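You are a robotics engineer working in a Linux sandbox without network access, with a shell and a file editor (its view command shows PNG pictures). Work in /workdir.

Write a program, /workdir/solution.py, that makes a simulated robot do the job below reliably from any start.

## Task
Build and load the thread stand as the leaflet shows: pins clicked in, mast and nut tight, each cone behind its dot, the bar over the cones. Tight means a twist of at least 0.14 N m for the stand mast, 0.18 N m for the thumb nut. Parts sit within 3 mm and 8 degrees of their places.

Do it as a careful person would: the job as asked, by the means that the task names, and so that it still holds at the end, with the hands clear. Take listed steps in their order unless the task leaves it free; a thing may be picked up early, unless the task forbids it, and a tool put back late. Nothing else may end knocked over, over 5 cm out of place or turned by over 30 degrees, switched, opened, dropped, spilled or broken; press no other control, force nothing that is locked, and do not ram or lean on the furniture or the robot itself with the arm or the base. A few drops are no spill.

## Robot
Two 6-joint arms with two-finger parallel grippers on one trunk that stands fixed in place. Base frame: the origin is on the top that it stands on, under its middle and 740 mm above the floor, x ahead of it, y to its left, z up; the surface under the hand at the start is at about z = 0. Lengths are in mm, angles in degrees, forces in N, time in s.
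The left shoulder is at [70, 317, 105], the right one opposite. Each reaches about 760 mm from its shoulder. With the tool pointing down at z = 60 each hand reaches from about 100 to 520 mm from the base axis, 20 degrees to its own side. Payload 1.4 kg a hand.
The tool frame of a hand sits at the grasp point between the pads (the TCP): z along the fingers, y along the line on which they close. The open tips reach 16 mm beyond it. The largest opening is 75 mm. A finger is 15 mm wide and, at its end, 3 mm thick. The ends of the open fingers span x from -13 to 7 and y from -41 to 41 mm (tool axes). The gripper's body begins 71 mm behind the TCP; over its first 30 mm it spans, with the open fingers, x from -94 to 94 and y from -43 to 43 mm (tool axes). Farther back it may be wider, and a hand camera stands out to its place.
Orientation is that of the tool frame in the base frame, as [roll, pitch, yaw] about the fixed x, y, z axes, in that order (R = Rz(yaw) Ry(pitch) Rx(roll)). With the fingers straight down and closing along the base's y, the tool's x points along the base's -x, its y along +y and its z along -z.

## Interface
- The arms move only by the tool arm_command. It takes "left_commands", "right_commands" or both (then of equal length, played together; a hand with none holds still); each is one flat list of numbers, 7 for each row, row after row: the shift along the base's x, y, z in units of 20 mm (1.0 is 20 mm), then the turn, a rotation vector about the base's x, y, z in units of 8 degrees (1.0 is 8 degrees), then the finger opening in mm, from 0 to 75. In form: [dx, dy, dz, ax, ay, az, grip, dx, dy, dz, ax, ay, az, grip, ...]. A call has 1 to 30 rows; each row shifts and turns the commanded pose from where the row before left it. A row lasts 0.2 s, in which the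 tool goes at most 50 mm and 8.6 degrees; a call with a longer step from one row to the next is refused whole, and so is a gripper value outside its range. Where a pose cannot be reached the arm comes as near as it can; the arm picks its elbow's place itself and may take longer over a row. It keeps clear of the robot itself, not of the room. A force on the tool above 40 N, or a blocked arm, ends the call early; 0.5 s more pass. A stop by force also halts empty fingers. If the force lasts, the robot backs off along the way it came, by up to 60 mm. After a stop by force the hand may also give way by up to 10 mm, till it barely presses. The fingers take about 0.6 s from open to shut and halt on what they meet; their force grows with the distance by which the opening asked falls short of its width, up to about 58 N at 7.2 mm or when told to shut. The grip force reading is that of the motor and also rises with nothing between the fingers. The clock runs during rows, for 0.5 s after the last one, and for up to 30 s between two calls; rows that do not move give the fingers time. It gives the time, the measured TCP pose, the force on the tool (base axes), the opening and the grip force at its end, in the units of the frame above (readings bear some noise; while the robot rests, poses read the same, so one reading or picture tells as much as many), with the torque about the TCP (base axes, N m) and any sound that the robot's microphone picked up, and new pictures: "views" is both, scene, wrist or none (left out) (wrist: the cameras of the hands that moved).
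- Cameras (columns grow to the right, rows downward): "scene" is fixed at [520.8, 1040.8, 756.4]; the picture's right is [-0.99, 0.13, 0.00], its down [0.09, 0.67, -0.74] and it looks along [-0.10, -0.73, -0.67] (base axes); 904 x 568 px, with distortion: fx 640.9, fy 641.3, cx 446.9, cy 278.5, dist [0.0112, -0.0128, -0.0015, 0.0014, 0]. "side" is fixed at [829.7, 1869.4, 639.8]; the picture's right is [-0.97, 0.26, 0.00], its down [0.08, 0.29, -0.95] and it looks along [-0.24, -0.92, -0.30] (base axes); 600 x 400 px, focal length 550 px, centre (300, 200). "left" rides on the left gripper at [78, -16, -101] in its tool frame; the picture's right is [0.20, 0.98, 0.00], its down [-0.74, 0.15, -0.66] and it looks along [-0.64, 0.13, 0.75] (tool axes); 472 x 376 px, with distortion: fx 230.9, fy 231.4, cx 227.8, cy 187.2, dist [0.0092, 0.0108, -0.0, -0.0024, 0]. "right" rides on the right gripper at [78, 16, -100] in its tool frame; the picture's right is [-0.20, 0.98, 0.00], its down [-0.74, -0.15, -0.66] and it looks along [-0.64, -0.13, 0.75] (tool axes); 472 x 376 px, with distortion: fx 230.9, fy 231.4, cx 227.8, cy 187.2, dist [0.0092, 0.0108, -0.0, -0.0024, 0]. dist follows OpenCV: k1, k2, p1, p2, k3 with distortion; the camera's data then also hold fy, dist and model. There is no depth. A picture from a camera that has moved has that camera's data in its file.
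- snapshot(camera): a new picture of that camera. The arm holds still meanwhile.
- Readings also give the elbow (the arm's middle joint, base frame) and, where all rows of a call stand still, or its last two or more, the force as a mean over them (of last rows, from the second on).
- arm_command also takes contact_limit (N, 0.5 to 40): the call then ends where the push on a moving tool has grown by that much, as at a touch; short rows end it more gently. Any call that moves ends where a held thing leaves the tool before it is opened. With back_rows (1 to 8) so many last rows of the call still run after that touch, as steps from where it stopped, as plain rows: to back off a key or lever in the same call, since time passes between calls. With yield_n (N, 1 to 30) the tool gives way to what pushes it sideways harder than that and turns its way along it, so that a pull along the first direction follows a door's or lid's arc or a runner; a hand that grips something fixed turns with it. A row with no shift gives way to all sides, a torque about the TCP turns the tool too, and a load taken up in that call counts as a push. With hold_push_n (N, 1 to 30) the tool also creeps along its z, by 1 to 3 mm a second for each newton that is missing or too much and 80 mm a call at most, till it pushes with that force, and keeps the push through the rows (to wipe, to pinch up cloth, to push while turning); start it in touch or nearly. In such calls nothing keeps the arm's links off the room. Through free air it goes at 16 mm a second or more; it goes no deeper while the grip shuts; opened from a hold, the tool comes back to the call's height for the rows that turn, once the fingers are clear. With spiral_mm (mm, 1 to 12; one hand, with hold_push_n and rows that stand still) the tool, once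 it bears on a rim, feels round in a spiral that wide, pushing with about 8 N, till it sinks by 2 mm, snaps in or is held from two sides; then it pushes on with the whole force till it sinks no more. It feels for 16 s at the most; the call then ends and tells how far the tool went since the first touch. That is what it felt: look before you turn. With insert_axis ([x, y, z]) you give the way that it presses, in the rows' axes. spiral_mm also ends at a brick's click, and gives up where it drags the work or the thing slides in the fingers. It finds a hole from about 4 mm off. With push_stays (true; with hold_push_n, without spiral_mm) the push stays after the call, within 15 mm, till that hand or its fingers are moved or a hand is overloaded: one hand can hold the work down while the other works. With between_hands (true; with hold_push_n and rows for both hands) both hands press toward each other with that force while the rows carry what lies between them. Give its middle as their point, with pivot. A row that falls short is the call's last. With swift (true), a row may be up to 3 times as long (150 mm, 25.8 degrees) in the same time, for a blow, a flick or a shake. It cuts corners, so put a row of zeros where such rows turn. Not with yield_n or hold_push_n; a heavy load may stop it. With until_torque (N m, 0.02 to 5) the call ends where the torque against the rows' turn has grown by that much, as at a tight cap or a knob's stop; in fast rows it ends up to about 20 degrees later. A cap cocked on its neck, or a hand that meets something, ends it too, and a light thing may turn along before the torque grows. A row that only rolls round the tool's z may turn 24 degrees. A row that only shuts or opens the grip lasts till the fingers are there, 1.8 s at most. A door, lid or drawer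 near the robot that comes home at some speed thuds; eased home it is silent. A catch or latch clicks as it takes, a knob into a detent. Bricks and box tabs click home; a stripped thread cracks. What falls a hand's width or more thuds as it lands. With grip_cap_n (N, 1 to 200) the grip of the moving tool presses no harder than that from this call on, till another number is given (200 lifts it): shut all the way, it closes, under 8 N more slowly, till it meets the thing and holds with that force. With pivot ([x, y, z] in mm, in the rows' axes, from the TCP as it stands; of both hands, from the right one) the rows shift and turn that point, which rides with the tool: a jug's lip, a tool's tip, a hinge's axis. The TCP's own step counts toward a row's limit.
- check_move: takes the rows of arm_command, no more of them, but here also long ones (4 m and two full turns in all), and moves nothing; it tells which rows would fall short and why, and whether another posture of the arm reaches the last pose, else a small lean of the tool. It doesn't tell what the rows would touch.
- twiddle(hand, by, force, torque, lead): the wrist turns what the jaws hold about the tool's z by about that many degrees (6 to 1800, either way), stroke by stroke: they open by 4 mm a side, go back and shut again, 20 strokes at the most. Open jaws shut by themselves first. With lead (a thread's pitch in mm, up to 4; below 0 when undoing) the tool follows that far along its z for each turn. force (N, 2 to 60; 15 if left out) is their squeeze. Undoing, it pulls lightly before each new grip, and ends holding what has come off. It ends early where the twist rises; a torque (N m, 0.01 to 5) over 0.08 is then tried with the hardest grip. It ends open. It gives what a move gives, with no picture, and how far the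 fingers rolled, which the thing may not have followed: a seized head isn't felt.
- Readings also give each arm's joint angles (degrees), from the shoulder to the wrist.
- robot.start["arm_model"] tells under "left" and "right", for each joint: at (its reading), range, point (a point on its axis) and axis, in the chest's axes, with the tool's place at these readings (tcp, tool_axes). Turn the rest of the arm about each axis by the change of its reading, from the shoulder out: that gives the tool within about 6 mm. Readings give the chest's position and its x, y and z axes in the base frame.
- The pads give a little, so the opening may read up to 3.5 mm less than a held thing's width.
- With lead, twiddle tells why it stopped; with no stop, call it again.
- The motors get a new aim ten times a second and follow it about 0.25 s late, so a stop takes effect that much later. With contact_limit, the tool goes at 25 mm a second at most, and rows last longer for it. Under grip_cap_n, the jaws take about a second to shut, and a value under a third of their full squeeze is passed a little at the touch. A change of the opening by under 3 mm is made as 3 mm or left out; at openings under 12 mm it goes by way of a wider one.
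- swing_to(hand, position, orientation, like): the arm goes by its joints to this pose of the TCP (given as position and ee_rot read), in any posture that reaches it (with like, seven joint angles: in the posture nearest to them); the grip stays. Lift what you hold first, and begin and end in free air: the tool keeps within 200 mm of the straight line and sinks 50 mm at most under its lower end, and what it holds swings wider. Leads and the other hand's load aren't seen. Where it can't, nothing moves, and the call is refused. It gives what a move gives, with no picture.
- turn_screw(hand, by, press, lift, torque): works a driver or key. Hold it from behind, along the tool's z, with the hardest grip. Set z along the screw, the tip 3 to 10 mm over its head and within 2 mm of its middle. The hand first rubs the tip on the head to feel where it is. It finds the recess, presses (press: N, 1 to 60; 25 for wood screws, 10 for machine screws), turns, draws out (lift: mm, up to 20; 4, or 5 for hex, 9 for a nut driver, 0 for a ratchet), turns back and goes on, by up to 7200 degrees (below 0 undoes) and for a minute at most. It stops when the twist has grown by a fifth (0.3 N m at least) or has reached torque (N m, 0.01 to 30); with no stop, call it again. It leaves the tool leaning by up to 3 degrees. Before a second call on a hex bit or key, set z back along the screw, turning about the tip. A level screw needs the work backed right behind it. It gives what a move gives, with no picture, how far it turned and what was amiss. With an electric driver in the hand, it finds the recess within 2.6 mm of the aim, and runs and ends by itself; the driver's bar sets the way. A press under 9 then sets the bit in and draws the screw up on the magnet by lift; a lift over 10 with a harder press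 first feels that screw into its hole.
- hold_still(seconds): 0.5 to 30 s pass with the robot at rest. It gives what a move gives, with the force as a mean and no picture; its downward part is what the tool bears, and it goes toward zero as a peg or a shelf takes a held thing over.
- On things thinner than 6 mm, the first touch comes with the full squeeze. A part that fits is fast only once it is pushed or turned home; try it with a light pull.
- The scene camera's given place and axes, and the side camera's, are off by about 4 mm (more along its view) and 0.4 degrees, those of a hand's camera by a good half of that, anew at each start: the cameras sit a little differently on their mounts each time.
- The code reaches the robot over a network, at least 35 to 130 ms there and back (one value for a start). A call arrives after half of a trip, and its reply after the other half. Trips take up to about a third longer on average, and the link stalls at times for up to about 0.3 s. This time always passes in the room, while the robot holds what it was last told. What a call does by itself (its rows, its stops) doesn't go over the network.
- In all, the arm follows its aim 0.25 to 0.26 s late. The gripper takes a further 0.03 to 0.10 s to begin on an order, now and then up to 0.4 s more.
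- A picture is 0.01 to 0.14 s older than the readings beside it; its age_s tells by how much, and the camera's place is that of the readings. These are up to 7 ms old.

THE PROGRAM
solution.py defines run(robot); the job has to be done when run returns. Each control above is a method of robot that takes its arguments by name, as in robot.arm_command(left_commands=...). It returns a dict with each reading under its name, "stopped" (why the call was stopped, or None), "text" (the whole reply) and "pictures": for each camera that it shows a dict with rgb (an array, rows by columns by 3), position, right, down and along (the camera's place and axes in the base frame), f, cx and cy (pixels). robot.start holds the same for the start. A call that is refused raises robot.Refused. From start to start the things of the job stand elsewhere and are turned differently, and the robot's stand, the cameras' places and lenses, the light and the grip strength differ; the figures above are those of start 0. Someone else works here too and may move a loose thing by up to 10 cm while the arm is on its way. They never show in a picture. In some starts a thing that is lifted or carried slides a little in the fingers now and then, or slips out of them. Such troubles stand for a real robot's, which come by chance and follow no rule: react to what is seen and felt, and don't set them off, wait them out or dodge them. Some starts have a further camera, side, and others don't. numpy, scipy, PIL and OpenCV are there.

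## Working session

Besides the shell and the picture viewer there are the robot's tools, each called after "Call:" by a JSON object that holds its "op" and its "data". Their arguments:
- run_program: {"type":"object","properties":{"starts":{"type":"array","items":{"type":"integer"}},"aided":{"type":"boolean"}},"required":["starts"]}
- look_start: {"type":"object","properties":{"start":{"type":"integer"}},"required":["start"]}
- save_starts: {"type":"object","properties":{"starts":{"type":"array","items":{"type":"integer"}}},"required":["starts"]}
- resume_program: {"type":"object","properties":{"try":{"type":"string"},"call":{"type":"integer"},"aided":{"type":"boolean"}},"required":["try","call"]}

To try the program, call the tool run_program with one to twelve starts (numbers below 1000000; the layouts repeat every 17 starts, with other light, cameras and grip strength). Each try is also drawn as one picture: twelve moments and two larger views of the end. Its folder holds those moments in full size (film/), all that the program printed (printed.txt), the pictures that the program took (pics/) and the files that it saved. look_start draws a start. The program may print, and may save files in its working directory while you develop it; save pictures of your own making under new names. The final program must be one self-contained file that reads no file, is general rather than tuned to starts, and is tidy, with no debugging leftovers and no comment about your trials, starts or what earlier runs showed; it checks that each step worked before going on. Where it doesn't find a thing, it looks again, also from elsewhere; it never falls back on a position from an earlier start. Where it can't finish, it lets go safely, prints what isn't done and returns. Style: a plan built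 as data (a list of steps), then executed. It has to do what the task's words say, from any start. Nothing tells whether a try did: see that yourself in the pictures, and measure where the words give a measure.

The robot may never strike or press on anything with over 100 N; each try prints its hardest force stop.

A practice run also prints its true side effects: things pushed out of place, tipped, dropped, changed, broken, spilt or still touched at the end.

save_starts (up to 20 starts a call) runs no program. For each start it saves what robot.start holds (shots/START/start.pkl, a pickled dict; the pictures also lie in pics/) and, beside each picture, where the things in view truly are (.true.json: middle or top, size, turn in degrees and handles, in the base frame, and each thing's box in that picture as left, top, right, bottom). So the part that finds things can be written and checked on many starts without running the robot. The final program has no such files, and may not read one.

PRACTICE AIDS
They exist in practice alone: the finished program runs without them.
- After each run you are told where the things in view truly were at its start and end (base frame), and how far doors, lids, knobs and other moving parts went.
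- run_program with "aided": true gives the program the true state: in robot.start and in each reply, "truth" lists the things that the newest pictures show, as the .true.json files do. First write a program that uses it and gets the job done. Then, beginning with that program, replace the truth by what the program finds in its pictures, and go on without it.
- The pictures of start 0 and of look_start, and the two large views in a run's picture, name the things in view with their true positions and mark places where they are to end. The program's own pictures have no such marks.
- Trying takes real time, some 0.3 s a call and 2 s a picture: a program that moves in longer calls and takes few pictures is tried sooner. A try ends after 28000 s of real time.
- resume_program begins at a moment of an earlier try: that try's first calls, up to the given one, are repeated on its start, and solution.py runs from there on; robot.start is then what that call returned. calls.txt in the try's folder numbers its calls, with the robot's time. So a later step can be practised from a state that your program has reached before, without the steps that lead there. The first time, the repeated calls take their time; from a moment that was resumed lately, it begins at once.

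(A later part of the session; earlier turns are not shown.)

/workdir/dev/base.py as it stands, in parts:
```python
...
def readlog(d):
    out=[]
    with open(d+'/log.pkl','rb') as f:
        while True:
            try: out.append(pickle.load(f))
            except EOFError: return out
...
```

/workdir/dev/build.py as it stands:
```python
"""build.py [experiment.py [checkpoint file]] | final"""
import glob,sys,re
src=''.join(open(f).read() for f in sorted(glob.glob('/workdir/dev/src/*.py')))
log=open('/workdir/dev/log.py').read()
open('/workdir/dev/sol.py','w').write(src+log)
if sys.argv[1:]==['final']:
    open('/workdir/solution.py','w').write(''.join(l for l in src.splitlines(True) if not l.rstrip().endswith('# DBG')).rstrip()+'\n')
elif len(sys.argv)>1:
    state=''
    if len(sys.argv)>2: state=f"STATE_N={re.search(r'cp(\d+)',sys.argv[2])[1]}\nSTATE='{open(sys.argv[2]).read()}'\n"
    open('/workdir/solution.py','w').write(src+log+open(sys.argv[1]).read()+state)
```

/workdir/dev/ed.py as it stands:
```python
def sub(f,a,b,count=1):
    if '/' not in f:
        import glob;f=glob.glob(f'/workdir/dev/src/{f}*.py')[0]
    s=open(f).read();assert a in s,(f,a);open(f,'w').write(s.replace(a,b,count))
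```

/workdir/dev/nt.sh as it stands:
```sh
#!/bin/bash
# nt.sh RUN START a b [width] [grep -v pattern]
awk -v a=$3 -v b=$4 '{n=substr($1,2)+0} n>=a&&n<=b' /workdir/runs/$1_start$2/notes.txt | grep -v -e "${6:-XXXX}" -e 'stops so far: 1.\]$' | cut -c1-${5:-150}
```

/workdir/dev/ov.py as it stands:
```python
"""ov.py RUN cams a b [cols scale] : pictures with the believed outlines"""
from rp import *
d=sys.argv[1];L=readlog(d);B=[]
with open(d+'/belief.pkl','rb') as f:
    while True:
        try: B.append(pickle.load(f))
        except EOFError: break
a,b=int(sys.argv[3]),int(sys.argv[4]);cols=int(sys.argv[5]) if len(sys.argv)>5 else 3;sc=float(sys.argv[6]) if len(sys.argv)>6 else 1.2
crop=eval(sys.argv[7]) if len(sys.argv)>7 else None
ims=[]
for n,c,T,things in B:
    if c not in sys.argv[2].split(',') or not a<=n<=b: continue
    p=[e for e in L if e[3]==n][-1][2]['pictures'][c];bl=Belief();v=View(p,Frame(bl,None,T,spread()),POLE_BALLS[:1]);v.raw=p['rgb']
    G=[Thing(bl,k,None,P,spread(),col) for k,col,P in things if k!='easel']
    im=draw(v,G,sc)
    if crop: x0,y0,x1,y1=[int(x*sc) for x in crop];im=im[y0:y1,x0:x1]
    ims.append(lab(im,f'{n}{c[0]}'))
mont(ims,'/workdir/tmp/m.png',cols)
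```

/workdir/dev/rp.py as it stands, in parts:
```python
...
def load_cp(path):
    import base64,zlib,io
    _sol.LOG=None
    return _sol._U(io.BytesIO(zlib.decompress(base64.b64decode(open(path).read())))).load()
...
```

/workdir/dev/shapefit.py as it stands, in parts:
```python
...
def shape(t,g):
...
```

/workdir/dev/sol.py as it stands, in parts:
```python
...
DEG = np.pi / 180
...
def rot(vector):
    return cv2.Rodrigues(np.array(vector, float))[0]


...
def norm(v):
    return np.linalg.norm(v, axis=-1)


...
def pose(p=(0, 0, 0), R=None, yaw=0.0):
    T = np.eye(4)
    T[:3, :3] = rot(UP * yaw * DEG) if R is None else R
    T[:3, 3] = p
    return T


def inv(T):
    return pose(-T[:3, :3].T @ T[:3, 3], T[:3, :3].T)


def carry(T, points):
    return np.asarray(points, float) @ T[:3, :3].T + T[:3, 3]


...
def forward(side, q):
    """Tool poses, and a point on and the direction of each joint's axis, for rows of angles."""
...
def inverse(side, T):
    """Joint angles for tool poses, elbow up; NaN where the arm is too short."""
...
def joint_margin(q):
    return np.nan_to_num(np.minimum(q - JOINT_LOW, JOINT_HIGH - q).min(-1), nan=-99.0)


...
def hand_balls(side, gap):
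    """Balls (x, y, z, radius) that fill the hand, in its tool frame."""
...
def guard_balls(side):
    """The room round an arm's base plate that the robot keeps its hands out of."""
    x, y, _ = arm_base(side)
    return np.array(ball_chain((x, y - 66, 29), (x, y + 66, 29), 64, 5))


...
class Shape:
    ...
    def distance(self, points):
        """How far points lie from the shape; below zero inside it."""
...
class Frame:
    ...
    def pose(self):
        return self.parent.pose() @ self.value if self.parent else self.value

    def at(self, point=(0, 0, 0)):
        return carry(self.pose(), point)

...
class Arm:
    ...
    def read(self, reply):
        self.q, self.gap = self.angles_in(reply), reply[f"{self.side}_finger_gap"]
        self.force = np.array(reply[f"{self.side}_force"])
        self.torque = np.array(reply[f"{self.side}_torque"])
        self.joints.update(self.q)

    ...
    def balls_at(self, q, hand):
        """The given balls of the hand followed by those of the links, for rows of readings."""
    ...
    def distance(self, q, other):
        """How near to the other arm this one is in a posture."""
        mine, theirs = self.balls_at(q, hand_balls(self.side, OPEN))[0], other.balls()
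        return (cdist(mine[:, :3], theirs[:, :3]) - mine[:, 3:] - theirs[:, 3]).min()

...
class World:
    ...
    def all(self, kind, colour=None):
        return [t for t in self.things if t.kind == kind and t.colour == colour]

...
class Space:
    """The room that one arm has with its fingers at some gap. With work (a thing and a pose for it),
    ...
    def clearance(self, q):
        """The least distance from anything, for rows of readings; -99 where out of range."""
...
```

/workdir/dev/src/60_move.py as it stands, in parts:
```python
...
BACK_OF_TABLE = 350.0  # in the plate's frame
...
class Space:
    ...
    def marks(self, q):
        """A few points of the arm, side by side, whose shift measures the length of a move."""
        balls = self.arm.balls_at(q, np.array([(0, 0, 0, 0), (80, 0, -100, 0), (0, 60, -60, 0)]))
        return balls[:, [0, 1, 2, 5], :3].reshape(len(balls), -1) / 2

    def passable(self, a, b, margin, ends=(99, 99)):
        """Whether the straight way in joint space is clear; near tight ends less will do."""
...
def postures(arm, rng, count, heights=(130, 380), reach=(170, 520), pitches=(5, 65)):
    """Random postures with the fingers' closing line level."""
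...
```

```bash
cd /workdir; sed -n 203,218p runs/026_start43/calls.txt | cut -c1-260; ls runs/026_start43/pics | awk -F_ '$1>=200 && $1<=218' | grep png; python3 dev/ov.py 2>&1 | tail -3; sed -n 1,40p dev/rp.py
```

```text
203 317.9 s arm_command
204 318.9 s arm_command
205 319.8 s arm_command
206 321.9 s arm_command
207 321.9 s snapshot
208 322.2 s snapshot
209 327.0 s arm_command
210 327.1 s snapshot
211 328.5 s arm_command
212 329.2 s arm_command
213 333.8 s hold_still
214 333.8 s snapshot
215 334.3 s snapshot
216 337.9 s snapshot
217 340.0 s arm_command
218 340.0 s snapshot
203_right.png
204_scene.png
206_right.png
208_right.png
210_right.png
213_right.png
216_right.png
218_right.png
    d=sys.argv[1];L=readlog(d);B=[]
      ~~~~~~~~^^^
IndexError: list index out of range
import sys;sys.path.insert(0,'/workdir/dev')
from vt import *
class R: pass
def world_of(L,cls=World):
    r=R();r.start=L[0][2];return cls(r)
def feed(w,e):
    if 'left_position' in e[2]:
        for a in w.arms.values(): a.read(e[2])
def tonepic(v):
    pal=np.array([(128,95,65),(110,110,110),(255,255,255),(0,0,0),(130,200,180),(255,100,170),(230,200,0),(0,160,0),(200,0,0),(0,0,220)],np.uint8)
    im=pal[v.tones()];im[v.hidden()>0]//=2;im[v.hidden()>0,2]+=90;return im
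def aims(L):
    """yield (i, side, aim q, read q, joint torque) from a log, tracking the commanded pose"""
    w=world_of(L);C={s:forward(s,w.arms[s].q)[0][0] for s in SIGN}
    for i,e in enumerate(L[1:],1):
        if 'left_position' not in e[2]: continue
        feed(w,e)
        for s in SIGN:
            rows=e[1].get(s+'_commands')
            if rows is None: continue
            for r in np.reshape(rows,(-1,7)): C[s]=pose(C[s][:3,3]+20*r[:3],rot(r[3:6]*8*DEG)@C[s][:3,:3])
            a=w.arms[s];T,P,A=[x[0] for x in forward(s,a.q)]
            tau=np.cross(A,T[:3,3]-P)@a.force/1000+A@a.torque
            if e[2]['stopped'] or 'out of reach' in e[2]['text']: C[s]=T;continue
            yield i,s,inverse(s,C[s])[0],a.q,tau
import sol as _sol
def load_cp(path):
    import base64,zlib,io
    _sol.LOG=None
    return _sol._U(io.BytesIO(zlib.decompress(base64.b64decode(open(path).read())))).load()
def aims2(L,cp):
    w,_=load_cp(cp);C={s:forward(s,w.arms[s].aim)[0][0] for s in SIGN}
    for i,e in enumerate(L[1:],1):
        if 'left_position' not in e[2]: continue
        feed(w,e)
        for s in SIGN:
            rows=e[1].get(s+'_commands')
            if rows is None: continue
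            for r in np.reshape(rows,(-1,7)): C[s]=pose(C[s][:3,3]+20*r[:3],rot(r[3:6]*8*DEG)@C[s][:3,:3])
            a=w.arms[s];T,P,A=[x[0] for x in forward(s,a.q)]
```

```bash
cd /workdir; cat dev/src/60_move.py
```

```text
# ---------------------------------------------------------------- keeping clear

BACK_OF_TABLE = 350.0  # in the plate's frame
TRAVEL_MARGIN = 18.0
ELBOW_ROOM = 130.0  # between an arm that is about to work and the other one


class Space:
    """The room that one arm has with its fingers at some gap. With work (a thing and a pose for it),
    the empty hand is at that thing, and its fingertips may come close to what lies under it."""

    def __init__(self, world, arm, gap, floor=0.0, alone=False, work=None):
        self.arm, self.floor = arm, floor
        self.hand, poses = hand_balls(arm.side, gap), {t: t.pose() for t in world.things}
        if work:
            poses.update([work])
        elif arm.held:
            balls = arm.held.shape.balls()
            balls[:, :3] = carry(arm.held.value, balls[:, :3])
            self.hand = np.vstack([self.hand, balls])
            del poses[arm.held]
        self.slack = np.r_[(self.hand[:, 2] > -10) * 9.0 * bool(work), np.zeros(LINK_BALLS)]
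        self.solids = {t: (inv(T), t.shape, bool(work) and t.shape.distance(
            carry(inv(T), [work[1][:3, 3]]))[0] < 15) for t, T in poses.items()}
        self.back = inv(world.plate.pose())[0] if world.plate else np.zeros(4)
        other = world.other(arm)
        balls = shoulder_balls(other.side) if alone else other.balls()
        self.robot = np.vstack([POLE_BALLS + [0, 0, 0, 12], balls + [0, 0, 0, 24],
                                guard_balls(other.side)])

    def clearance(self, q):
        """The least distance from anything, for rows of readings; -99 where out of range."""
        q = np.atleast_2d(q)
        out, valid = np.full(len(q), -99.0), joint_margin(q) > 1.5
        if not valid.any():
            return out
        balls = self.arm.balls_at(q[valid], self.hand)
        centres, radii = balls[..., :3].reshape(-1, 3), balls[..., 3].ravel()
        slack = np.tile(self.slack, len(balls))
        gaps = np.minimum(centres[:, 2] + slack,
                          BACK_OF_TABLE - centres @ self.back[:3] - self.back[3])
        for to_local, shape, under in self.solids.values():
            local = carry(to_local, centres)
            near = ((local[:, 2] < shape.height + radii + 40)
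                    & (norm(local[:, :2]) < shape.radius + radii + 40))
            if near.any():
                gaps[near] = np.minimum(gaps[near], shape.distance(local[near]) + under * slack[near])
        gaps = (gaps - radii).reshape(len(balls), -1)
        count = len(self.hand)
        hand = balls[:, :count]
        low = (hand[..., 2] - hand[..., 3] + self.slack[:count]).min(1) - self.floor
        outer = np.concatenate([hand[:, ::3], balls[:, count - 1:-3]], 1)
        apart = cdist(outer[..., :3].reshape(-1, 3), self.robot[:, :3]) - self.robot[:, 3]
        apart = (apart.min(1).reshape(len(balls), -1) - outer[..., 3]).min(1)
        guard = np.tile(guard_balls(self.arm.side), (len(balls), 1, 1))
        own = np.concatenate([balls[:, -10:] + [0, 0, 0, 10], guard], 1)
        inner = (norm(hand[:, :, None, :3] - own[:, None, :, :3]) - hand[:, :, None, 3]
                 - own[:, None, :, 3]).min((1, 2))
        shunned = 2.5 * cdist(q[valid], self.arm.shunned).min(1, initial=99) - 15
        out[valid] = np.min([gaps.min(1), low, apart, inner, shunned], 0)
        return out

    def marks(self, q):
        """A few points of the arm, side by side, whose shift measures the length of a move."""
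        balls = self.arm.balls_at(q, np.array([(0, 0, 0, 0), (80, 0, -100, 0), (0, 60, -60, 0)]))
        return balls[:, [0, 1, 2, 5], :3].reshape(len(balls), -1) / 2

    def passable(self, a, b, margin, ends=(99, 99)):
        """Whether the straight way in joint space is clear; near tight ends less will do."""
        length = norm(np.diff(self.marks(np.linspace(a, b, 5)), axis=0)).sum()
        t = np.linspace(0, 1, 3 + int(length / 9))
        needed = np.minimum(margin, np.minimum(ends[0] - 1 + 0.12 * length * t,
                                               ends[1] - 1 + 0.12 * length * (1 - t)))
        q = a + t[:, None] * (b - a)
        return all((self.clearance(q[k::4]) > needed[k::4]).all() for k in (2, 0, 1, 3))

    def route(self, start, goal, rng, margin=TRAVEL_MARGIN):
        """A short clear chain of postures over a random road map, or None. Each link that proves
        blocked makes those like it dearer."""
        ends = self.clearance([start, goal])
        if self.passable(start, goal, margin, ends):
            return [goal]
        near = []
        for T in self.arm.tool_at(np.array([start, goal])):
            for k in range(70):
                by = rng.normal(size=3) * k * [0.8, 0.8, 0] + UP * rng.uniform(10, 50 + 2 * k)
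                lean = -T[:3, 1] * rng.uniform(0, 0.5 * k) * DEG + UP * rng.normal() * k * 0.4 * DEG
                near.append(shifted(turned(T, lean, T[:3, 3]), by))
        nodes = np.vstack([self.arm.angles_for(np.array(near)), postures(self.arm, rng, 250)])
        nodes = np.vstack([start, goal, nodes[self.clearance(nodes) > margin + 3]])
        ends = np.r_[ends, np.full(len(nodes), 99)]
        marks = self.marks(nodes)
        apart, clear = cdist(marks, marks) + 0.6 * cdist(nodes, nodes), set()
        cost, likeness = 25 + apart * (1 + apart / 3000), np.exp(-apart / 100)
        for _ in range(500):
            length, before = dijkstra(cost, indices=1, return_predecessors=True)
            if not np.isfinite(length[0]):
                break
            chain = [0]
            while chain[-1] != 1:
                chain.append(before[chain[-1]])
            for a, b in zip(chain, chain[1:]):
                if (a, b) not in clear and not self.passable(*nodes[[a, b]], margin, ends[[a, b]]):
                    alike = np.outer(likeness[a], likeness[b])
                    cost += 40 * (alike + alike.T)
                    cost[a, b] = cost[b, a] = np.inf
                    break
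                clear.add((a, b))
            else:
                return list(nodes[chain[1:]])
        return None


def postures(arm, rng, count, heights=(130, 380), reach=(170, 520), pitches=(5, 65)):
    """Random postures with the fingers' closing line level."""
    azimuth = -SIGN[arm.side] * rng.uniform(-75, 100, count)
    poses = [tool_pose(arm_base(arm.side) * [1, 1, 0] + rng.uniform(*reach) * towards(a)
                       + UP * rng.uniform(*heights), a + rng.normal() * 35, rng.uniform(*pitches))
             for a in azimuth]
    q = arm.angles_for(np.array(poses))
    return q[(joint_margin(q) > 4) & (q[:, 1] > -40)]


# ---------------------------------------------------------------- moving

def rows_along(side, start, path, pace):
    """The angles at which the rows end that lead through a list of angles, easing in and out."""
    fine = np.vstack([start] + [np.linspace(a, b, 2 + int(np.abs(b - a).max() * 2))[1:]
                                for a, b in zip([start, *path], path)])
    T = forward(side, fine)[0]
    turns = Rotation.from_matrix(T[1:, :3, :3] @ T[:-1, :3, :3].transpose(0, 2, 1)).magnitude()
    steps = np.maximum(norm(np.diff(T[:, :3, 3], axis=0)), turns / DEG * 5.5)
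    steps = np.maximum(steps, np.abs(np.diff(fine, axis=0)).max(1) * 4.5) + 1e-9
    way = np.r_[0, np.cumsum(steps)]
    middle = way[1:] - steps / 2
    speed = np.minimum(pace, np.sqrt(40 + 22 * np.minimum(middle, way[-1] - middle)))
    clock = np.r_[0, np.cumsum(steps / speed)]
    ticks = np.linspace(0, clock[-1], 2 + int(clock[-1]))[1:]
    return np.stack([np.interp(ticks, clock, angles) for angles in fine.T], 1)


def commands(side, start, ends, grip):
    T = forward(side, np.vstack([start, ends]))[0]
    turns = Rotation.from_matrix(T[1:, :3, :3] @ T[:-1, :3, :3].transpose(0, 2, 1)).as_rotvec()
    rows = np.c_[np.diff(T[:, :3, 3], axis=0) / 20, turns / DEG / 8, np.full(len(ends), grip)]
    return {f"{side}_commands": rows.ravel().tolist()}


class Mover(World):
    """Moves the arms: along planned routes, along lines, and in fine steps."""

    def __init__(self, robot):
        super().__init__(robot)
        self.rng, self.busy = np.random.default_rng(0), self.arms["right"]

    def play(self, arm, ends, **options):
        """Command one row for each set of angles; returns why the robot stopped short, if it did."""
        self.busy = arm
        for k in range(0, len(ends), 30):
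            part = ends[k:k + 30]
            reply = self.call("arm_command", **options, **commands(arm.side, arm.aim, part, arm.grip))
            arm.aim = part[-1]
            if reply["stopped"] or "out of reach" in reply["text"]:
                arm.aim = arm.q.copy()
                return reply["stopped"] or "out of reach"
        return None

    def proceed(self, arm, ends):
        stop = self.play(arm, ends)
        if stop == "out of reach":
            arm.shunned = np.vstack([arm.shunned, arm.q])
        if stop and "left the tool" in stop:
            if arm.held:
                raise Slipped(arm.held)
        elif stop:
            raise Trouble(f"the {arm.side} arm fell short ({stop})")

    def follow(self, arm, path, pace=40.0, push=None):
        """Go through a list of angles, leading each joint by the lag of its friction. With push,
        the hand is expected to bear on something, and presses down by that much."""
        aims, before, moved = [], arm.q, np.abs(path[-1] - arm.q).max()
        for q in path:
            way = np.sign(q - before) * (np.abs(q - before) > 0.04)
            arm.way, before = np.where(way, way, arm.way / 2), q
            aims.append(q + arm.lag * arm.way + arm.give(q, push or 0))
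        self.proceed(arm, rows_along(arm.side, arm.aim, aims, pace))
        if push is None:
            arm.learn((path[-1] - arm.q).clip(-1.5, 1.5), way, moved)

    def set_grip(self, arm, gap, **options):
        arm.grip = float(np.clip(gap, 0, OPEN))
        self.play(arm, arm.aim[None], **options)

    def relax(self, arm):
        """Stop pressing and twisting."""
        arm.way = np.zeros(6)
        self.play(arm, rows_along(arm.side, arm.aim, [arm.q], 20))

    def line(self, arm, T):
        """Readings along the straight line from the tool's pose to T."""
        start = arm.tool.pose()
        count = 1 + int(norm(T[:3, 3] - start[:3, 3]) / 10 + angle_between(start, T) / 4)
        q = arm.angles_for(np.array([blend(start, T, (k + 1) / count) for k in range(count)]))
        if joint_margin(q).min() < 0:
            raise Trouble(f"the {arm.side} arm cannot reach along its line")
        return q

    def steer(self, arm, T, pace=12.0, push=None):
        self.follow(arm, self.line(arm, T), pace, push)

    def alight(self, arm, T):
        """Come down to T with a run-up in every joint, so that their friction acts the same way
        each time, and as it will on the way further down."""
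        q, above = arm.angles_for(np.array([T, shifted(T, 2 * UP)]))
        self.follow(arm, [above + 0.25 * np.sign(above - q), q], 7)

    def settle(self, arm, T, within, height):
        """Steer until the tool is that near to T, sideways and in height, or nearly so."""
        for leniency in np.linspace(1, 2.2, 9):
            miss = T[:3, 3] - arm.tool.at()
            note("  settle", miss, angle_between(T, arm.tool.pose()))  # DBG
            if max(norm(miss[:2]) / within, abs(miss[2]) / height,
                   angle_between(T, arm.tool.pose()) / 2) < leniency:
                return
            self.steer(arm, T)
        raise Trouble(f"the {arm.side} hand does not get to its place")

    def travel(self, arm, goal, gap=None, floor=0.0, room=ELBOW_ROOM):
        """Go to a posture by a clear route; the other arm makes way if it has to."""
        gap, other = min(arm.gap, OPEN) if gap is None else gap, self.other(arm)
        if joint_margin(goal) < 0:
            raise Blocked(f"the {arm.side} arm does not reach that far")
        for attempt in range(4):
            if attempt == 1 or attempt == 0 and arm.distance(goal, other) < room:
                self.make_way(other, arm, goal, floor)
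            space = Space(self, arm, max(gap, arm.gap), floor=floor)
            path = space.route(arm.q, goal, self.rng, TRAVEL_MARGIN - 3 * attempt)
            if path:
                arm.parked, arm.refuge = False, None
                if not arm.held:
                    arm.grip = gap
                self.follow(arm, path, 28 if arm.held else 42)
                arm.refuge = arm.tool.pose()
                return
        raise Blocked(f"there is no clear way for the {arm.side} arm")

    def make_way(self, arm, user, goal, floor=0.0):
        """Draw an arm back to a posture far from where the other one is and wants to be."""
        space = Space(self, arm, arm.gap, floor=floor)
        q = postures(arm, self.rng, 400, (240, 320), (170, 300))
        wanted = user.balls_at(np.linspace(user.q, goal, 4), hand_balls(user.side, OPEN)[::-6])
        mine = arm.balls_at(q, space.hand[::-6])[:, :-3, :3]
        apart = cdist(mine.reshape(-1, 3), wanted[..., :3].reshape(-1, 3)).min(1).reshape(len(q), -1)
        merit = (apart.min(1).clip(0, 330) + 0.3 * apart.clip(0, 330).mean(1) - 0.5 * np.abs(q[:, 0] - 10)
                 - 0.4 * np.abs(q[:, 4] - 90) - 0.3 * np.abs(q[:, 5])
                 + 20 * (space.clearance(q) - TRAVEL_MARGIN - 12).clip(None, 0))
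        for k in np.argsort(-merit)[:3]:
            path = space.route(arm.q, q[k], self.rng)
            if path:
                arm.refuge = None
                self.follow(arm, path)
                arm.parked = True
                return

    def rise(self, arm):
        """Lift a hand from its first pose to above all that stands on the table."""
        T, base = arm.tool.pose(), arm_base(arm.side)
        azimuth = bearing(T[:3, 3] - base)
        lifted = tool_pose(T[:3, 3] + 55 * UP, bearing(-T[:3, 0]), 18)
        high = tool_pose(base * [1, 1, 0] + 290 * towards(azimuth) + 265 * UP, azimuth, 35)
        self.follow(arm, [*self.line(arm, lifted), arm.angles_for(high)[0]], 25)

    def vantage(self, arms, points, worth, floor=0.0):
        """The arm and posture from which a hand's camera sees the most worth of some points."""
        best = (0, None, None)
        for arm in arms:
            q = postures(arm, self.rng, 500, (max(floor, 60) + 30, 330), (130, 460), (-20, 50))
            q = q[Space(self, arm, arm.gap, floor=floor).clearance(q) > TRAVEL_MARGIN + 4]
            for angles, T in zip(q, arm.tool_at(q) @ arm.camera.value):
                merit = worth @ sight(T, points) / (1 + norm(angles - arm.q) / 900)
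                best = max(best, (merit, arm, angles), key=lambda entry: entry[0])
        return best[1:]


def sight(camera, points):
    """How well a hand's camera shows points, in the part of its picture clear of the fingers."""
    x, y, z = carry(inv(camera), points).T
    rays = points - camera[:3, 3]
    steep = np.clip(-unit(rays)[:, 2] / 0.6, 0, 1)
    return ((np.abs(x) < 0.9 * z) & (y > -0.7 * z) & (y < -0.2 * z)) * steep \
        * np.clip(380 / norm(rays), 0, 1) ** 2
```

```bash
cd /workdir; cat dev/ov.py | head -30; cat > tmp/t60.py <<'E'
import sys;sys.path.insert(0,'dev')
from rp import *
import sol
np.set_printoptions(precision=1,suppress=True,linewidth=170)
d='runs/026_start43'
L=readlog(d)
print(len(L))
for i in range(205,216):
    e=L[i];r=e[2]
    print(i,e[0],{k:(len(v)//7 if k.endswith('commands') else v) for k,v in e[1].items()},r.get('t'),r.get('right_position'),r.get('right_force'),r.get('stopped'),r.get('heard'))
E
OMP_NUM_THREADS=1 python3 tmp/t60.py
```

```text
"""ov.py RUN cams a b [cols scale] : pictures with the believed outlines"""
from rp import *
d=sys.argv[1];L=readlog(d);B=[]
with open(d+'/belief.pkl','rb') as f:
    while True:
        try: B.append(pickle.load(f))
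        except EOFError: break
a,b=int(sys.argv[3]),int(sys.argv[4]);cols=int(sys.argv[5]) if len(sys.argv)>5 else 3;sc=float(sys.argv[6]) if len(sys.argv)>6 else 1.2
crop=eval(sys.argv[7]) if len(sys.argv)>7 else None
ims=[]
for n,c,T,things in B:
    if c not in sys.argv[2].split(',') or not a<=n<=b: continue
    p=[e for e in L if e[3]==n][-1][2]['pictures'][c];bl=Belief();v=View(p,Frame(bl,None,T,spread()),POLE_BALLS[:1]);v.raw=p['rgb']
    G=[Thing(bl,k,None,P,spread(),col) for k,col,P in things if k!='easel']
    im=draw(v,G,sc)
    if crop: x0,y0,x1,y1=[int(x*sc) for x in crop];im=im[y0:y1,x0:x1]
    ims.append(lab(im,f'{n}{c[0]}'))
mont(ims,'/workdir/tmp/m.png',cols)
783
205 arm_command {'right_commands': 1} 319.8 [438.4, -208.6, 80.8] [3.3, 0.8, 1.3] None None
206 arm_command {'right_commands': 7} 321.9 [440.0, -208.8, 136.2] [1.0, -0.7, 0.2] None None
207 snapshot {'camera': 'right'} None None None None None
208 snapshot {'camera': 'scene'} None None None None None
209 arm_command {'right_commands': 17} 327.0 [276.4, 97.3, 134.5] [-1.5, -3.2, -1.7] None None
210 snapshot {'camera': 'right'} None None None None None
211 arm_command {'right_commands': 1} 328.5 [277.9, 97.2, 135.1] [1.5, 1.2, 0.1] None None
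212 arm_command {'right_commands': 1} 329.2 [276.6, 97.9, 134.8] [-0.3, -0.9, -0.1] None None
213 hold_still {'seconds': 4} 333.8 [276.5, 97.9, 134.8] [0.0, 0.1, -0.4] None None
214 snapshot {'camera': 'right'} None None None None None
215 snapshot {'camera': 'scene'} None None None None None
```

```bash
cd /workdir; cat > tmp/t61.py <<'E'
import sys;sys.path.insert(0,'dev')
from rp import *
import sol
np.set_printoptions(precision=1,suppress=True,linewidth=170)
d='runs/026_start43'
L=readlog(d)
w,_=load_cp(d+'/cp207.txt')
a=w.arms['right']
print('q',a.q,'gap',a.gap,a.grip)
C=forward('right',a.aim)[0][0]
e=L[209]
sp=Space(w,a,30)
mast=w.all('mast')[0]
print('mast',mast.at(),'plate',w.plate.at())
for r in np.reshape(e[1]['right_commands'],(-1,7)):
    C=pose(C[:3,3]+20*r[:3],rot(r[3:6]*8*DEG)@C[:3,:3]);q=inverse('right',C)[0]
    b=a.balls_at(q,hand_balls('right',r[6]))[0]
    dm=mast.shape.distance(carry(inv(mast.pose()),b[:,:3]))-b[:,3]
    print(C[:3,3],r[6],q,'clear',sp.clearance(q),'mast',dm.min().round(1),dm.argmin(),len(b))
E
OMP_NUM_THREADS=1 python3 tmp/t61.py; OMP_NUM_THREADS=1 python3 dev/ov.py runs/026_start43 scene 208 216 2 1.0
```

```text
q [12.  32.1 59.7 87.  99.4 60.3] gap 27.6 28.0
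mast [ 440.  -149.8   30.2] plate [ 421.9 -149.8    0. ]
[ 437.3 -202.9  135.1] 38.0 [12.9 32.2 59.8 86.9 99.2 58.8] clear [-99.] mast 13.1 48 99
[ 431.4 -193.3  136. ] 38.0 [14.5 31.2 61.3 86.  98.9 56.3] clear [0.6] mast -0.6 48 99
[ 422.4 -179.6  137.3] 38.0 [16.8 29.6 63.3 84.6 98.4 52.6] clear [-12.4] mast -16.1 48 99
[ 410.5 -163.6  138.6] 38.0 [19.7 27.7 65.9 83.  97.8 48.1] clear [-14.1] mast -14.2 42 99
[ 398.  -148.7  139.7] 38.0 [22.7 25.8 68.5 81.4 97.2 43.5] clear [-5.5] mast -2.1 43 99
[ 385.  -134.8  140.4] 38.0 [25.6 23.9 71.1 79.7 96.5 38.9] clear [6.7] mast 6.7 67 99
[ 371.7 -122.   140.9] 38.0 [28.5 22.  73.7 78.1 95.9 34.4] clear [2.] mast 3.4 55 99
[ 358.1 -110.3  141.1] 38.0 [31.4 20.1 76.3 76.4 95.3 29.8] clear [16.2] mast 15.2 55 99
[344.3 -99.5 141.1] 38.0 [34.4 18.2 78.8 74.8 94.7 25.2] clear [32.4] mast 32.4 63 99
[339.4 -75.4 142.5] 38.0 [38.1 20.3 75.7 75.1 94.1 21.5] clear [59.9] mast 58.2 63 99
[336.6 -43.  143.5] 38.0 [42.3 24.7 69.2 76.5 93.4 18.3] clear [58.7] mast 94.5 55 99
[329.9 -10.6 143. ] 38.0 [46.5 29.1 62.8 78.  92.8 15. ] clear [57.5] mast 129.8 61 99
[319.4  21.4 141.2] 38.0 [50.7 33.5 56.4 79.4 92.2 11.8] clear [56.3] mast 161.5 60 99
[305.1  52.2 138. ] 38.0 [54.9 37.9 50.1 80.8 91.6  8.6] clear [43.9] mast 192.9 60 99
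[290.9  76.1 134.5] 38.0 [58.2 41.4 44.9 81.9 91.   6. ] clear [25.9] mast 219.5 60 99
[280.   91.6 131.7] 38.0 [60.5 43.8 41.5 82.7 90.7  4.3] clear [23.1] mast 238.1 60 99
[273.8  99.5 130. ] 38.0 [61.7 45.  39.7 83.1 90.5  3.3] clear [22.4] mast 239.3 93 99
```

View /workdir/tmp/m.png

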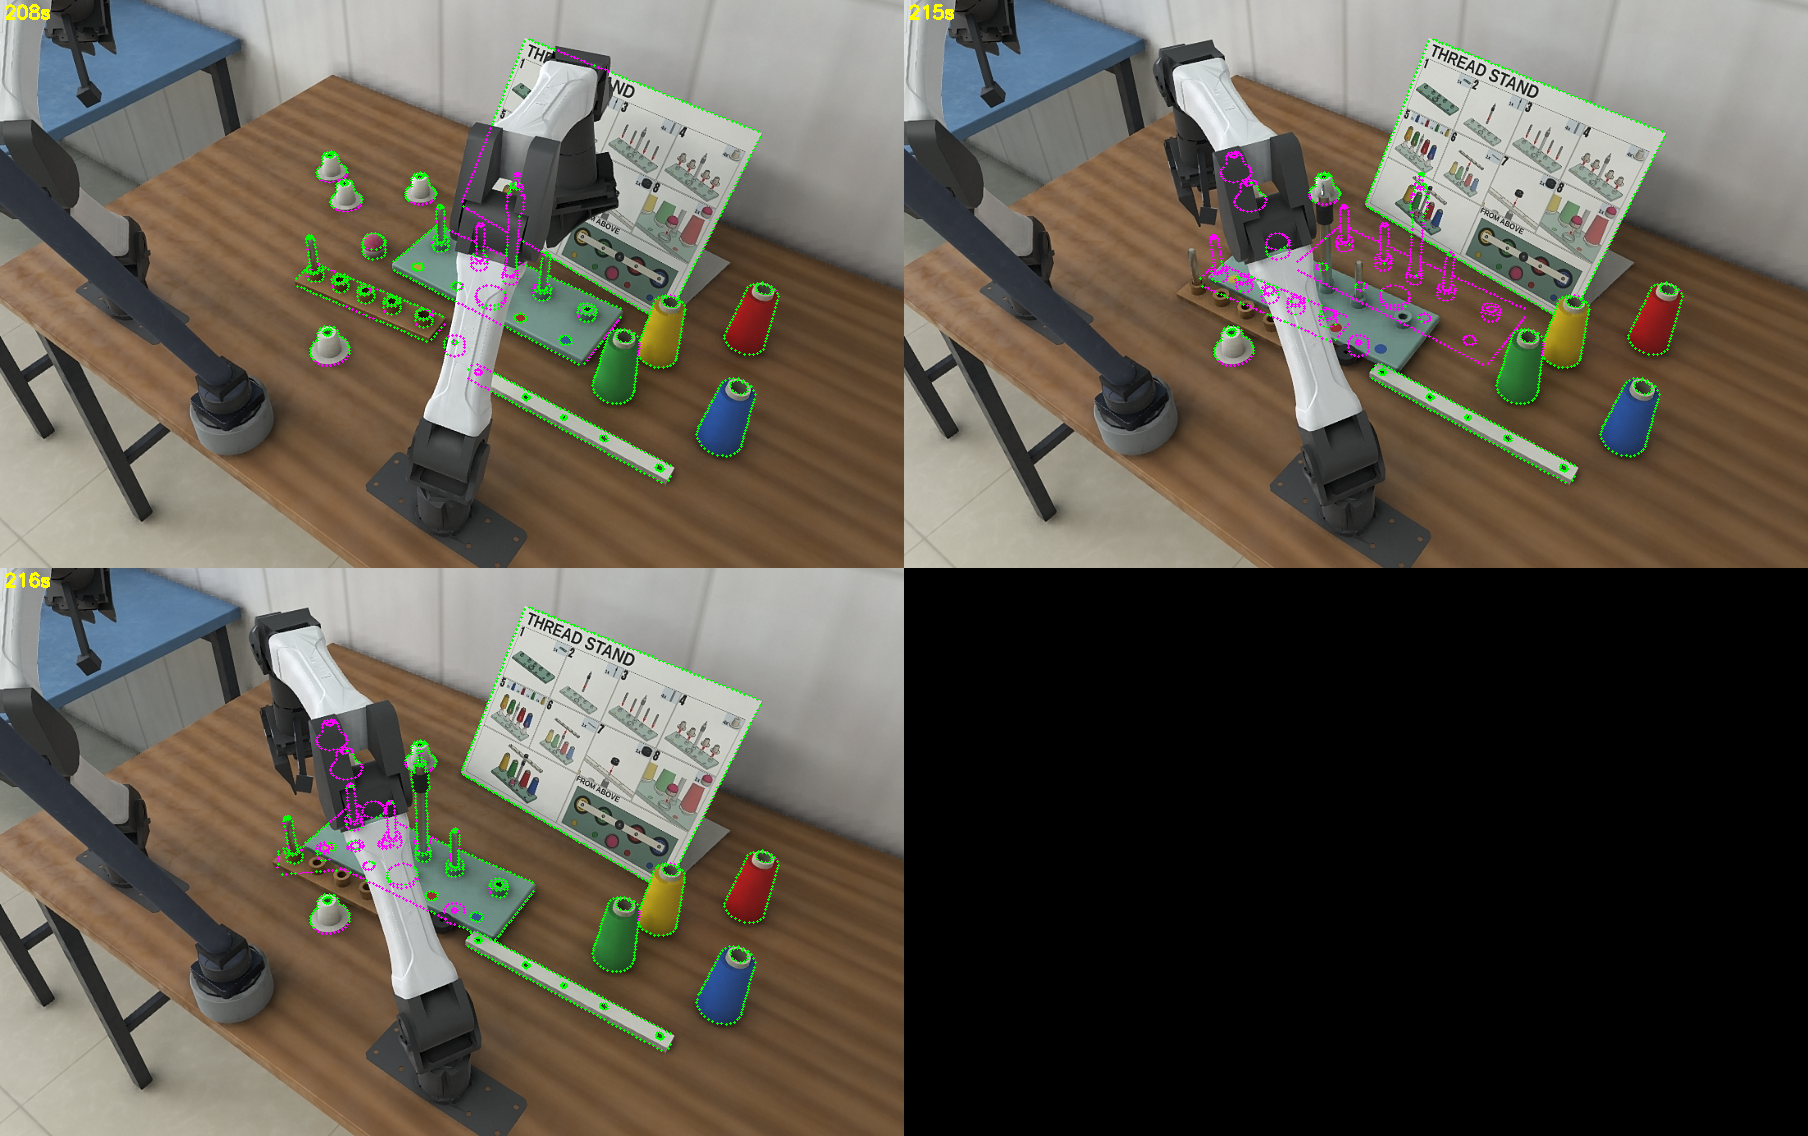

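```bash
cd /workdir; python3 - <<'E'
import sys; sys.path.insert(0,'dev')
from ed import sub
s=open('dev/src/60_move.py').read()
a=s.index('    def clearance(self, q):');b=s.index('    def marks(self, q):')
new='''    def gaps(self, q):
        """For rows of readings, the least distances from the table and from each thing, and then
        from the floor that was asked for, the robot and the shunned postures."""
        balls = self.arm.balls_at(q, self.hand)
        centres, radii = balls[..., :3].reshape(-1, 3), balls[..., 3].ravel()
        slack = np.tile(self.slack, len(balls))
        solid = np.full((1 + len(self.solids), len(centres)), 999.0)
        solid[0] = np.minimum(centres[:, 2] + slack, BACK_OF_TABLE - centres @ self.back[:3] - self.back[3])
        for row, (to_local, shape, under) in zip(solid[1:], self.solids.values()):
            local = carry(to_local, centres)
            near = ((local[:, 2] < shape.height + radii + 40)
                    & (norm(local[:, :2]) < shape.radius + radii + 40))
            if near.any():
                row[near] = shape.distance(local[near]) + under * slack[near]
        solid = (solid - radii).reshape(len(solid), len(balls), -1).min(2)
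        count = len(self.hand)
        hand = balls[:, :count]
        low = (hand[..., 2] - hand[..., 3] + self.slack[:count]).min(1) - self.floor
        outer = np.concatenate([hand[:, ::3], balls[:, count - 1:-3]], 1)
        apart = cdist(outer[..., :3].reshape(-1, 3), self.robot[:, :3]) - self.robot[:, 3]
        apart = (apart.min(1).reshape(len(balls), -1) - outer[..., 3]).min(1)
        guard = np.tile(guard_balls(self.arm.side), (len(balls), 1, 1))
        own = np.concatenate([balls[:, -10:] + [0, 0, 0, 10], guard], 1)
        inner = (norm(hand[:, :, None, :3] - own[:, None, :, :3]) - hand[:, :, None, 3]
                 - own[:, None, :, 3]).min((1, 2))
        shunned = 2.5 * cdist(q, self.arm.shunned).min(1, initial=99) - 15
        return np.c_[solid.T, low, apart, inner, shunned]

    def clearance(self, q):
        """The least distance from anything, for rows of readings; -99 where out of range."""
        q = np.atleast_2d(q)
        out, valid = np.full(len(q), -99.0), joint_margin(q) > 1.5
        if valid.any():
            out[valid] = self.gaps(q[valid]).min(1)
        return out

'''
s=s[:a]+new+s[b:]
open('dev/src/60_move.py','w').write(s)
sub('60','''    def passable(self, a, b, margin, ends=(99, 99)):
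        """Whether the straight way in joint space is clear; near tight ends less will do."""
        length = norm(np.diff(self.marks(np.linspace(a, b, 5)), axis=0)).sum()
        t = np.linspace(0, 1, 3 + int(length / 9))
        needed = np.minimum(margin, np.minimum(ends[0] - 1 + 0.12 * length * t,
                                               ends[1] - 1 + 0.12 * length * (1 - t)))
        q = a + t[:, None] * (b - a)
        return all((self.clearance(q[k::4]) > needed[k::4]).all() for k in (2, 0, 1, 3))
''','''    def passable(self, a, b, margin, ends):
        """Whether the straight way in joint space is clear. Near an end whose gaps are tight, half
        the margin will do, and less still for what makes them so."""
        length = norm(np.diff(self.marks(np.linspace(a, b, 5)), axis=0)).sum()
        t = np.linspace(0, 1, 3 + int(length / 9))[:, None]
        ramps = np.minimum(ends[0] + 0.12 * length * t, ends[1] + 0.12 * length * (1 - t)) - 1
        needed = np.minimum(ramps, ramps[:, :-4].min(1, keepdims=True).clip(margin / 2, margin))
        q = a + t * (b - a)
        return all((self.gaps(q[k::4]) > needed[k::4]).all() for k in range(min(4, len(q))))
''')
sub('60','''        ends = self.clearance([start, goal])
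''','''        ends = self.gaps(np.array([start, goal]))
''')
sub('60','''        ends = np.r_[ends, np.full(len(nodes), 99)]
''','''        ends = np.vstack([ends, np.full((len(nodes), ends.shape[1]), 99)])
''')
E
grep -n "passable\|\.clearance(\|\.route(" dev/src/*.py; python3 dev/build.py; cat tmp/t48.py; cat dev/dry.py
```

```text
dev/src/60_move.py:72:    def passable(self, a, b, margin, ends):
dev/src/60_move.py:86:        if self.passable(start, goal, margin, ends):
dev/src/60_move.py:95:        nodes = np.vstack([start, goal, nodes[self.clearance(nodes) > margin + 3]])
dev/src/60_move.py:108:                if (a, b) not in clear and not self.passable(*nodes[[a, b]], margin, ends[[a, b]]):
dev/src/60_move.py:242:            path = space.route(arm.q, goal, self.rng, TRAVEL_MARGIN - 3 * attempt)
dev/src/60_move.py:261:                 + 20 * (space.clearance(q) - TRAVEL_MARGIN - 12).clip(None, 0))
dev/src/60_move.py:263:            path = space.route(arm.q, q[k], self.rng)
dev/src/60_move.py:283:            q = q[Space(self, arm, arm.gap, floor=floor).clearance(q) > TRAVEL_MARGIN + 4]
dev/src/70_grasp.py:84:    room = space.clearance(q)
import sys;sys.path.insert(0,'/workdir/dev')
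from dry import *
for n in map(int,sys.argv[2:]):
    w=world(n,'mast');t0=time.time();res=''
    try: w.work_off([s for s in PLAN if sys.argv[1]=='all' or s.kind in sys.argv[1].split(',')])
    except Trouble as e: res='FAILED '+str(e)
    print(n,re.sub(r'h\d+','',w.trace),res,'%.0fs'%(time.time()-t0),flush=True)
"""kinematic dry run of the job: no robot, no pictures"""
import sys;sys.path.insert(0,'/workdir/dev')
from tw import *
import sol,collections
class V:
    support=collections.defaultdict(lambda:(100,1.0))
class Dry(Job):
    trace=''
    def play(s,arm,ends,**o):
        s.busy=arm;arm.aim=arm.q=np.array(ends[-1]);arm.joints.q=arm.q
        arm.gap=max(arm.grip,s.width) if arm.grip==0 else arm.grip
    def follow(s,arm,path,pace=0,push=None): s.play(arm,path)
    def look(s,name,picture=None): return V()
    def review(s): return V()
    def reconsider(s,*a): pass
    def centre_in_hand(s,arm): pass
    def close_on(s,reach,thing,sq): s.width=reach.grip.width;s.set_grip(reach.arm,0)
    def check_hold(s,arm): pass
    def click(s,reach): s.sounds="snap"
    def screw(s,*a): pass
    def inspect(s,*a): pass
    def swivel(s,bar): bar.value=pose(bar.value[:3,3])
    def choose(s,step,later):
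        c=super().choose(step,later);s.trace+=f' {c.take.arm.side[0]}{c.take.lean:.0f}h{c.take.grip.height:.0f}/{c.merit:.0f}'+('' if c.put.place.parent is s.plate else '>')
        return c
    def recover(s,t):
        if not s.trace.endswith(f'[{str(t)[:22]}]'): s.trace+=f'[{str(t)[:22]}]'
        super().recover(t)
sol.note=lambda *a:None
sol.checkpoint=lambda *a:None
def world(n,kind):
    w=layout(n,Dry);w.dots=THREAD_COLOURS
    for a in w.arms.values(): w.rise(a)
    for s in PLAN:
        if s.kind==kind: break
        P=[t for t in w.all(s.kind) if t.parent is not w.plate];P[0].put(w.plate,pose(s.foot),spread());w.done.add(s)
    return w
def fell(w,t,rng):
    balls=t.shape.balls()
    def room(T):
        pts=carry(T,balls[:,:3]);feet=np.vstack([POLE_BALLS[:1],*(foot_balls(s)[:1] for s in SIGN)])
        return min(min((o.shape.distance(carry(inv(o.pose()),pts))-balls[:,3]).min() for o in w.things if o is not t),(cdist(pts,feet[:,:3])-feet[:,3]-balls[:,3:]).min()-15,pts[:,0].min()-40)
    while True:
        p=t.at()+rng.uniform(0,.6)*(w.plate.at()-t.at())
        T=pose((*(p[:2]+rng.normal(size=2)*40),0),yaw=rng.uniform(0,360))@FALLEN[t.kind]
        if room(T)>0: break
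    if t.kind=='cone':
        apex=carry(T,(0,0,360))*[1,1,0];sense=rng.choice([-1,1])
        for k in range(int(rng.uniform(0,45)/.3)):
            N=turned(T,sense*UP*.3*DEG,apex)
            if room(N)<0: break
            T=N
    t.put(w.table,T,spread());return T,room(T)
```

```bash
cd /workdir; dev/nt.sh 026 42 640 780 170 | grep -e probe -e CARRY -e closed -e inhand -e TROUBLE -e SLID -e RECONS | awk 'NR<=34 || /TROUBLE|closed/' | cut -c1-140
```

```text
#642 t854 inhand P[-3.06 5.34 21.89][74.13 128.34 -23.20] 27.00 42/0.98
#644 t856 inhand P[-3.09 5.43 21.90][74.16 128.39 -23.15] 27.00 42/0.98
#646 t857 inhand P[-3.12 5.50 21.96][74.18 128.42 -23.13] 27.00 42/0.98
#650 t862 inhand P[-3.13 5.52 21.97][74.19 128.44 -23.12] 27.00 42/0.93
#650 t862 probe nut (0, 0) [0.80 0.24 7.09] [-0.11 -0.10 0.11] [1.41 3.28 0.43] 5.60
#656 t870 inhand P[-3.13 5.53 21.98][74.19 128.46 -23.12] 27.00 42/0.93
#656 t870 probe nut (-1.5, 0) [-1.89 -0.36 5.78] [-2.25 -2.01 -1.54] [-0.53 0.18 -1.27] 5.60
#660 t875 inhand P[-3.13 5.54 21.97][74.18 128.44 -23.13] 27.00 42/0.90
#660 t875 probe nut (1.5, 0) [1.58 0.24 5.36] [1.52 -0.35 0.26] [2.89 1.76 0.42] 6.40
#664 t879 SLID nut 0.88 0.95 0.22 P[0.02 -0.02 -0.04][-0.02 -0.01 -0.00]
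#664 t879 inhand P[-3.15 5.55 22.02][74.20 128.46 -23.11] 27.00 42/0.95
#664 t879 probe nut (0, 0) [-0.01 0.06 6.83] [-0.27 -0.32 -0.30] [1.05 0.74 0.10] 4.50
#668 t884 inhand P[-3.16 5.57 21.98][74.20 128.48 -23.11] 27.00 42/0.90
#668 t884 probe nut (-3, 0) [-3.31 -0.01 2.27] [-2.29 -0.40 -1.06] [-1.06 0.72 -0.85] 4.30
#672 t889 inhand P[-3.16 5.57 21.99][74.20 128.48 -23.11] 27.00 42/0.95
#672 t889 probe nut (3, 0) [1.96 0.14 0.98] [2.82 -0.88 0.45] [3.76 1.01 0.38] 4.90
#676 t894 inhand P[-3.17 5.58 22.01][74.21 128.48 -23.11] 27.00 42/0.93
#676 t894 probe nut (0, 1.6) [0.15 0.72 4.67] [0.44 -0.34 0.18] [1.46 1.20 0.39] 5.90
#682 t901 inhand P[-3.17 5.59 22.04][74.21 128.49 -23.12] 27.00 42/0.98
#682 t901 probe nut (0, -1.6) [-0.05 -1.13 2.30] [1.29 -1.71 0.36] [1.96 0.51 0.40] 3.80
#687 t907 inhand P[-3.18 5.60 22.04][74.21 128.50 -23.12] 27.00 42/0.93
#687 t907 probe nut (-1.8, 1.6) [-2.40 1.19 4.23] [-0.88 0.28 0.29] [-0.20 1.92 0.32] 4.40
#691 t912 inhand P[-3.19 5.61 21.92][74.21 128.49 -23.12] 27.00 42/0.88
#691 t912 probe nut (1.8, -1.6) [1.41 -1.30 8.39] [1.88 -2.04 -0.24] [2.53 -0.27 0.51] 6.60
#697 t920 inhand P[-3.20 5.62 21.94][74.22 128.50 -23.11] 27.00 42/0.93
#697 t920 probe nut (1.8, 1.6) [1.14 1.70 8.16] [2.56 0.51 -0.25] [3.16 1.43 0.49] 3.50
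#703 t928 inhand P[-3.19 5.62 21.95][74.22 128.50 -23.12] 27.00 42/0.98
#703 t928 probe nut (-1.8, -1.6) [-2.52 -0.82 4.84] [-0.89 -2.20 -1.62] [-0.35 0.11 -1.32] 6.00
#707 t932 inhand P[-3.19 5.63 21.97][74.22 128.51 -23.12] 27.00 42/0.98
#707 t932 probe nut (-4.5, 0) [-4.78 -0.96 3.21] [-4.10 -0.87 0.10] [-3.26 0.02 0.24] 5.30
#711 t937 inhand P[-3.20 5.64 21.95][74.22 128.51 -23.11] 27.00 40/0.95
#711 t937 probe nut (4.5, 0) [4.78 -0.97 5.10] [5.08 -0.65 -0.13] [5.36 0.11 0.46] 2.20
#712 t939 TROUBLE the nut did not find its way in
#716 t942 inhand P[-3.20 5.64 21.96][74.22 128.52 -23.11] 27.00 42/0.98
#770 t1005 closed nut 0.00 P[-7.82 1.05 34.76][5.53 142.97 -2.80]
#770 t1005 TROUBLE the nut is not where it was
```

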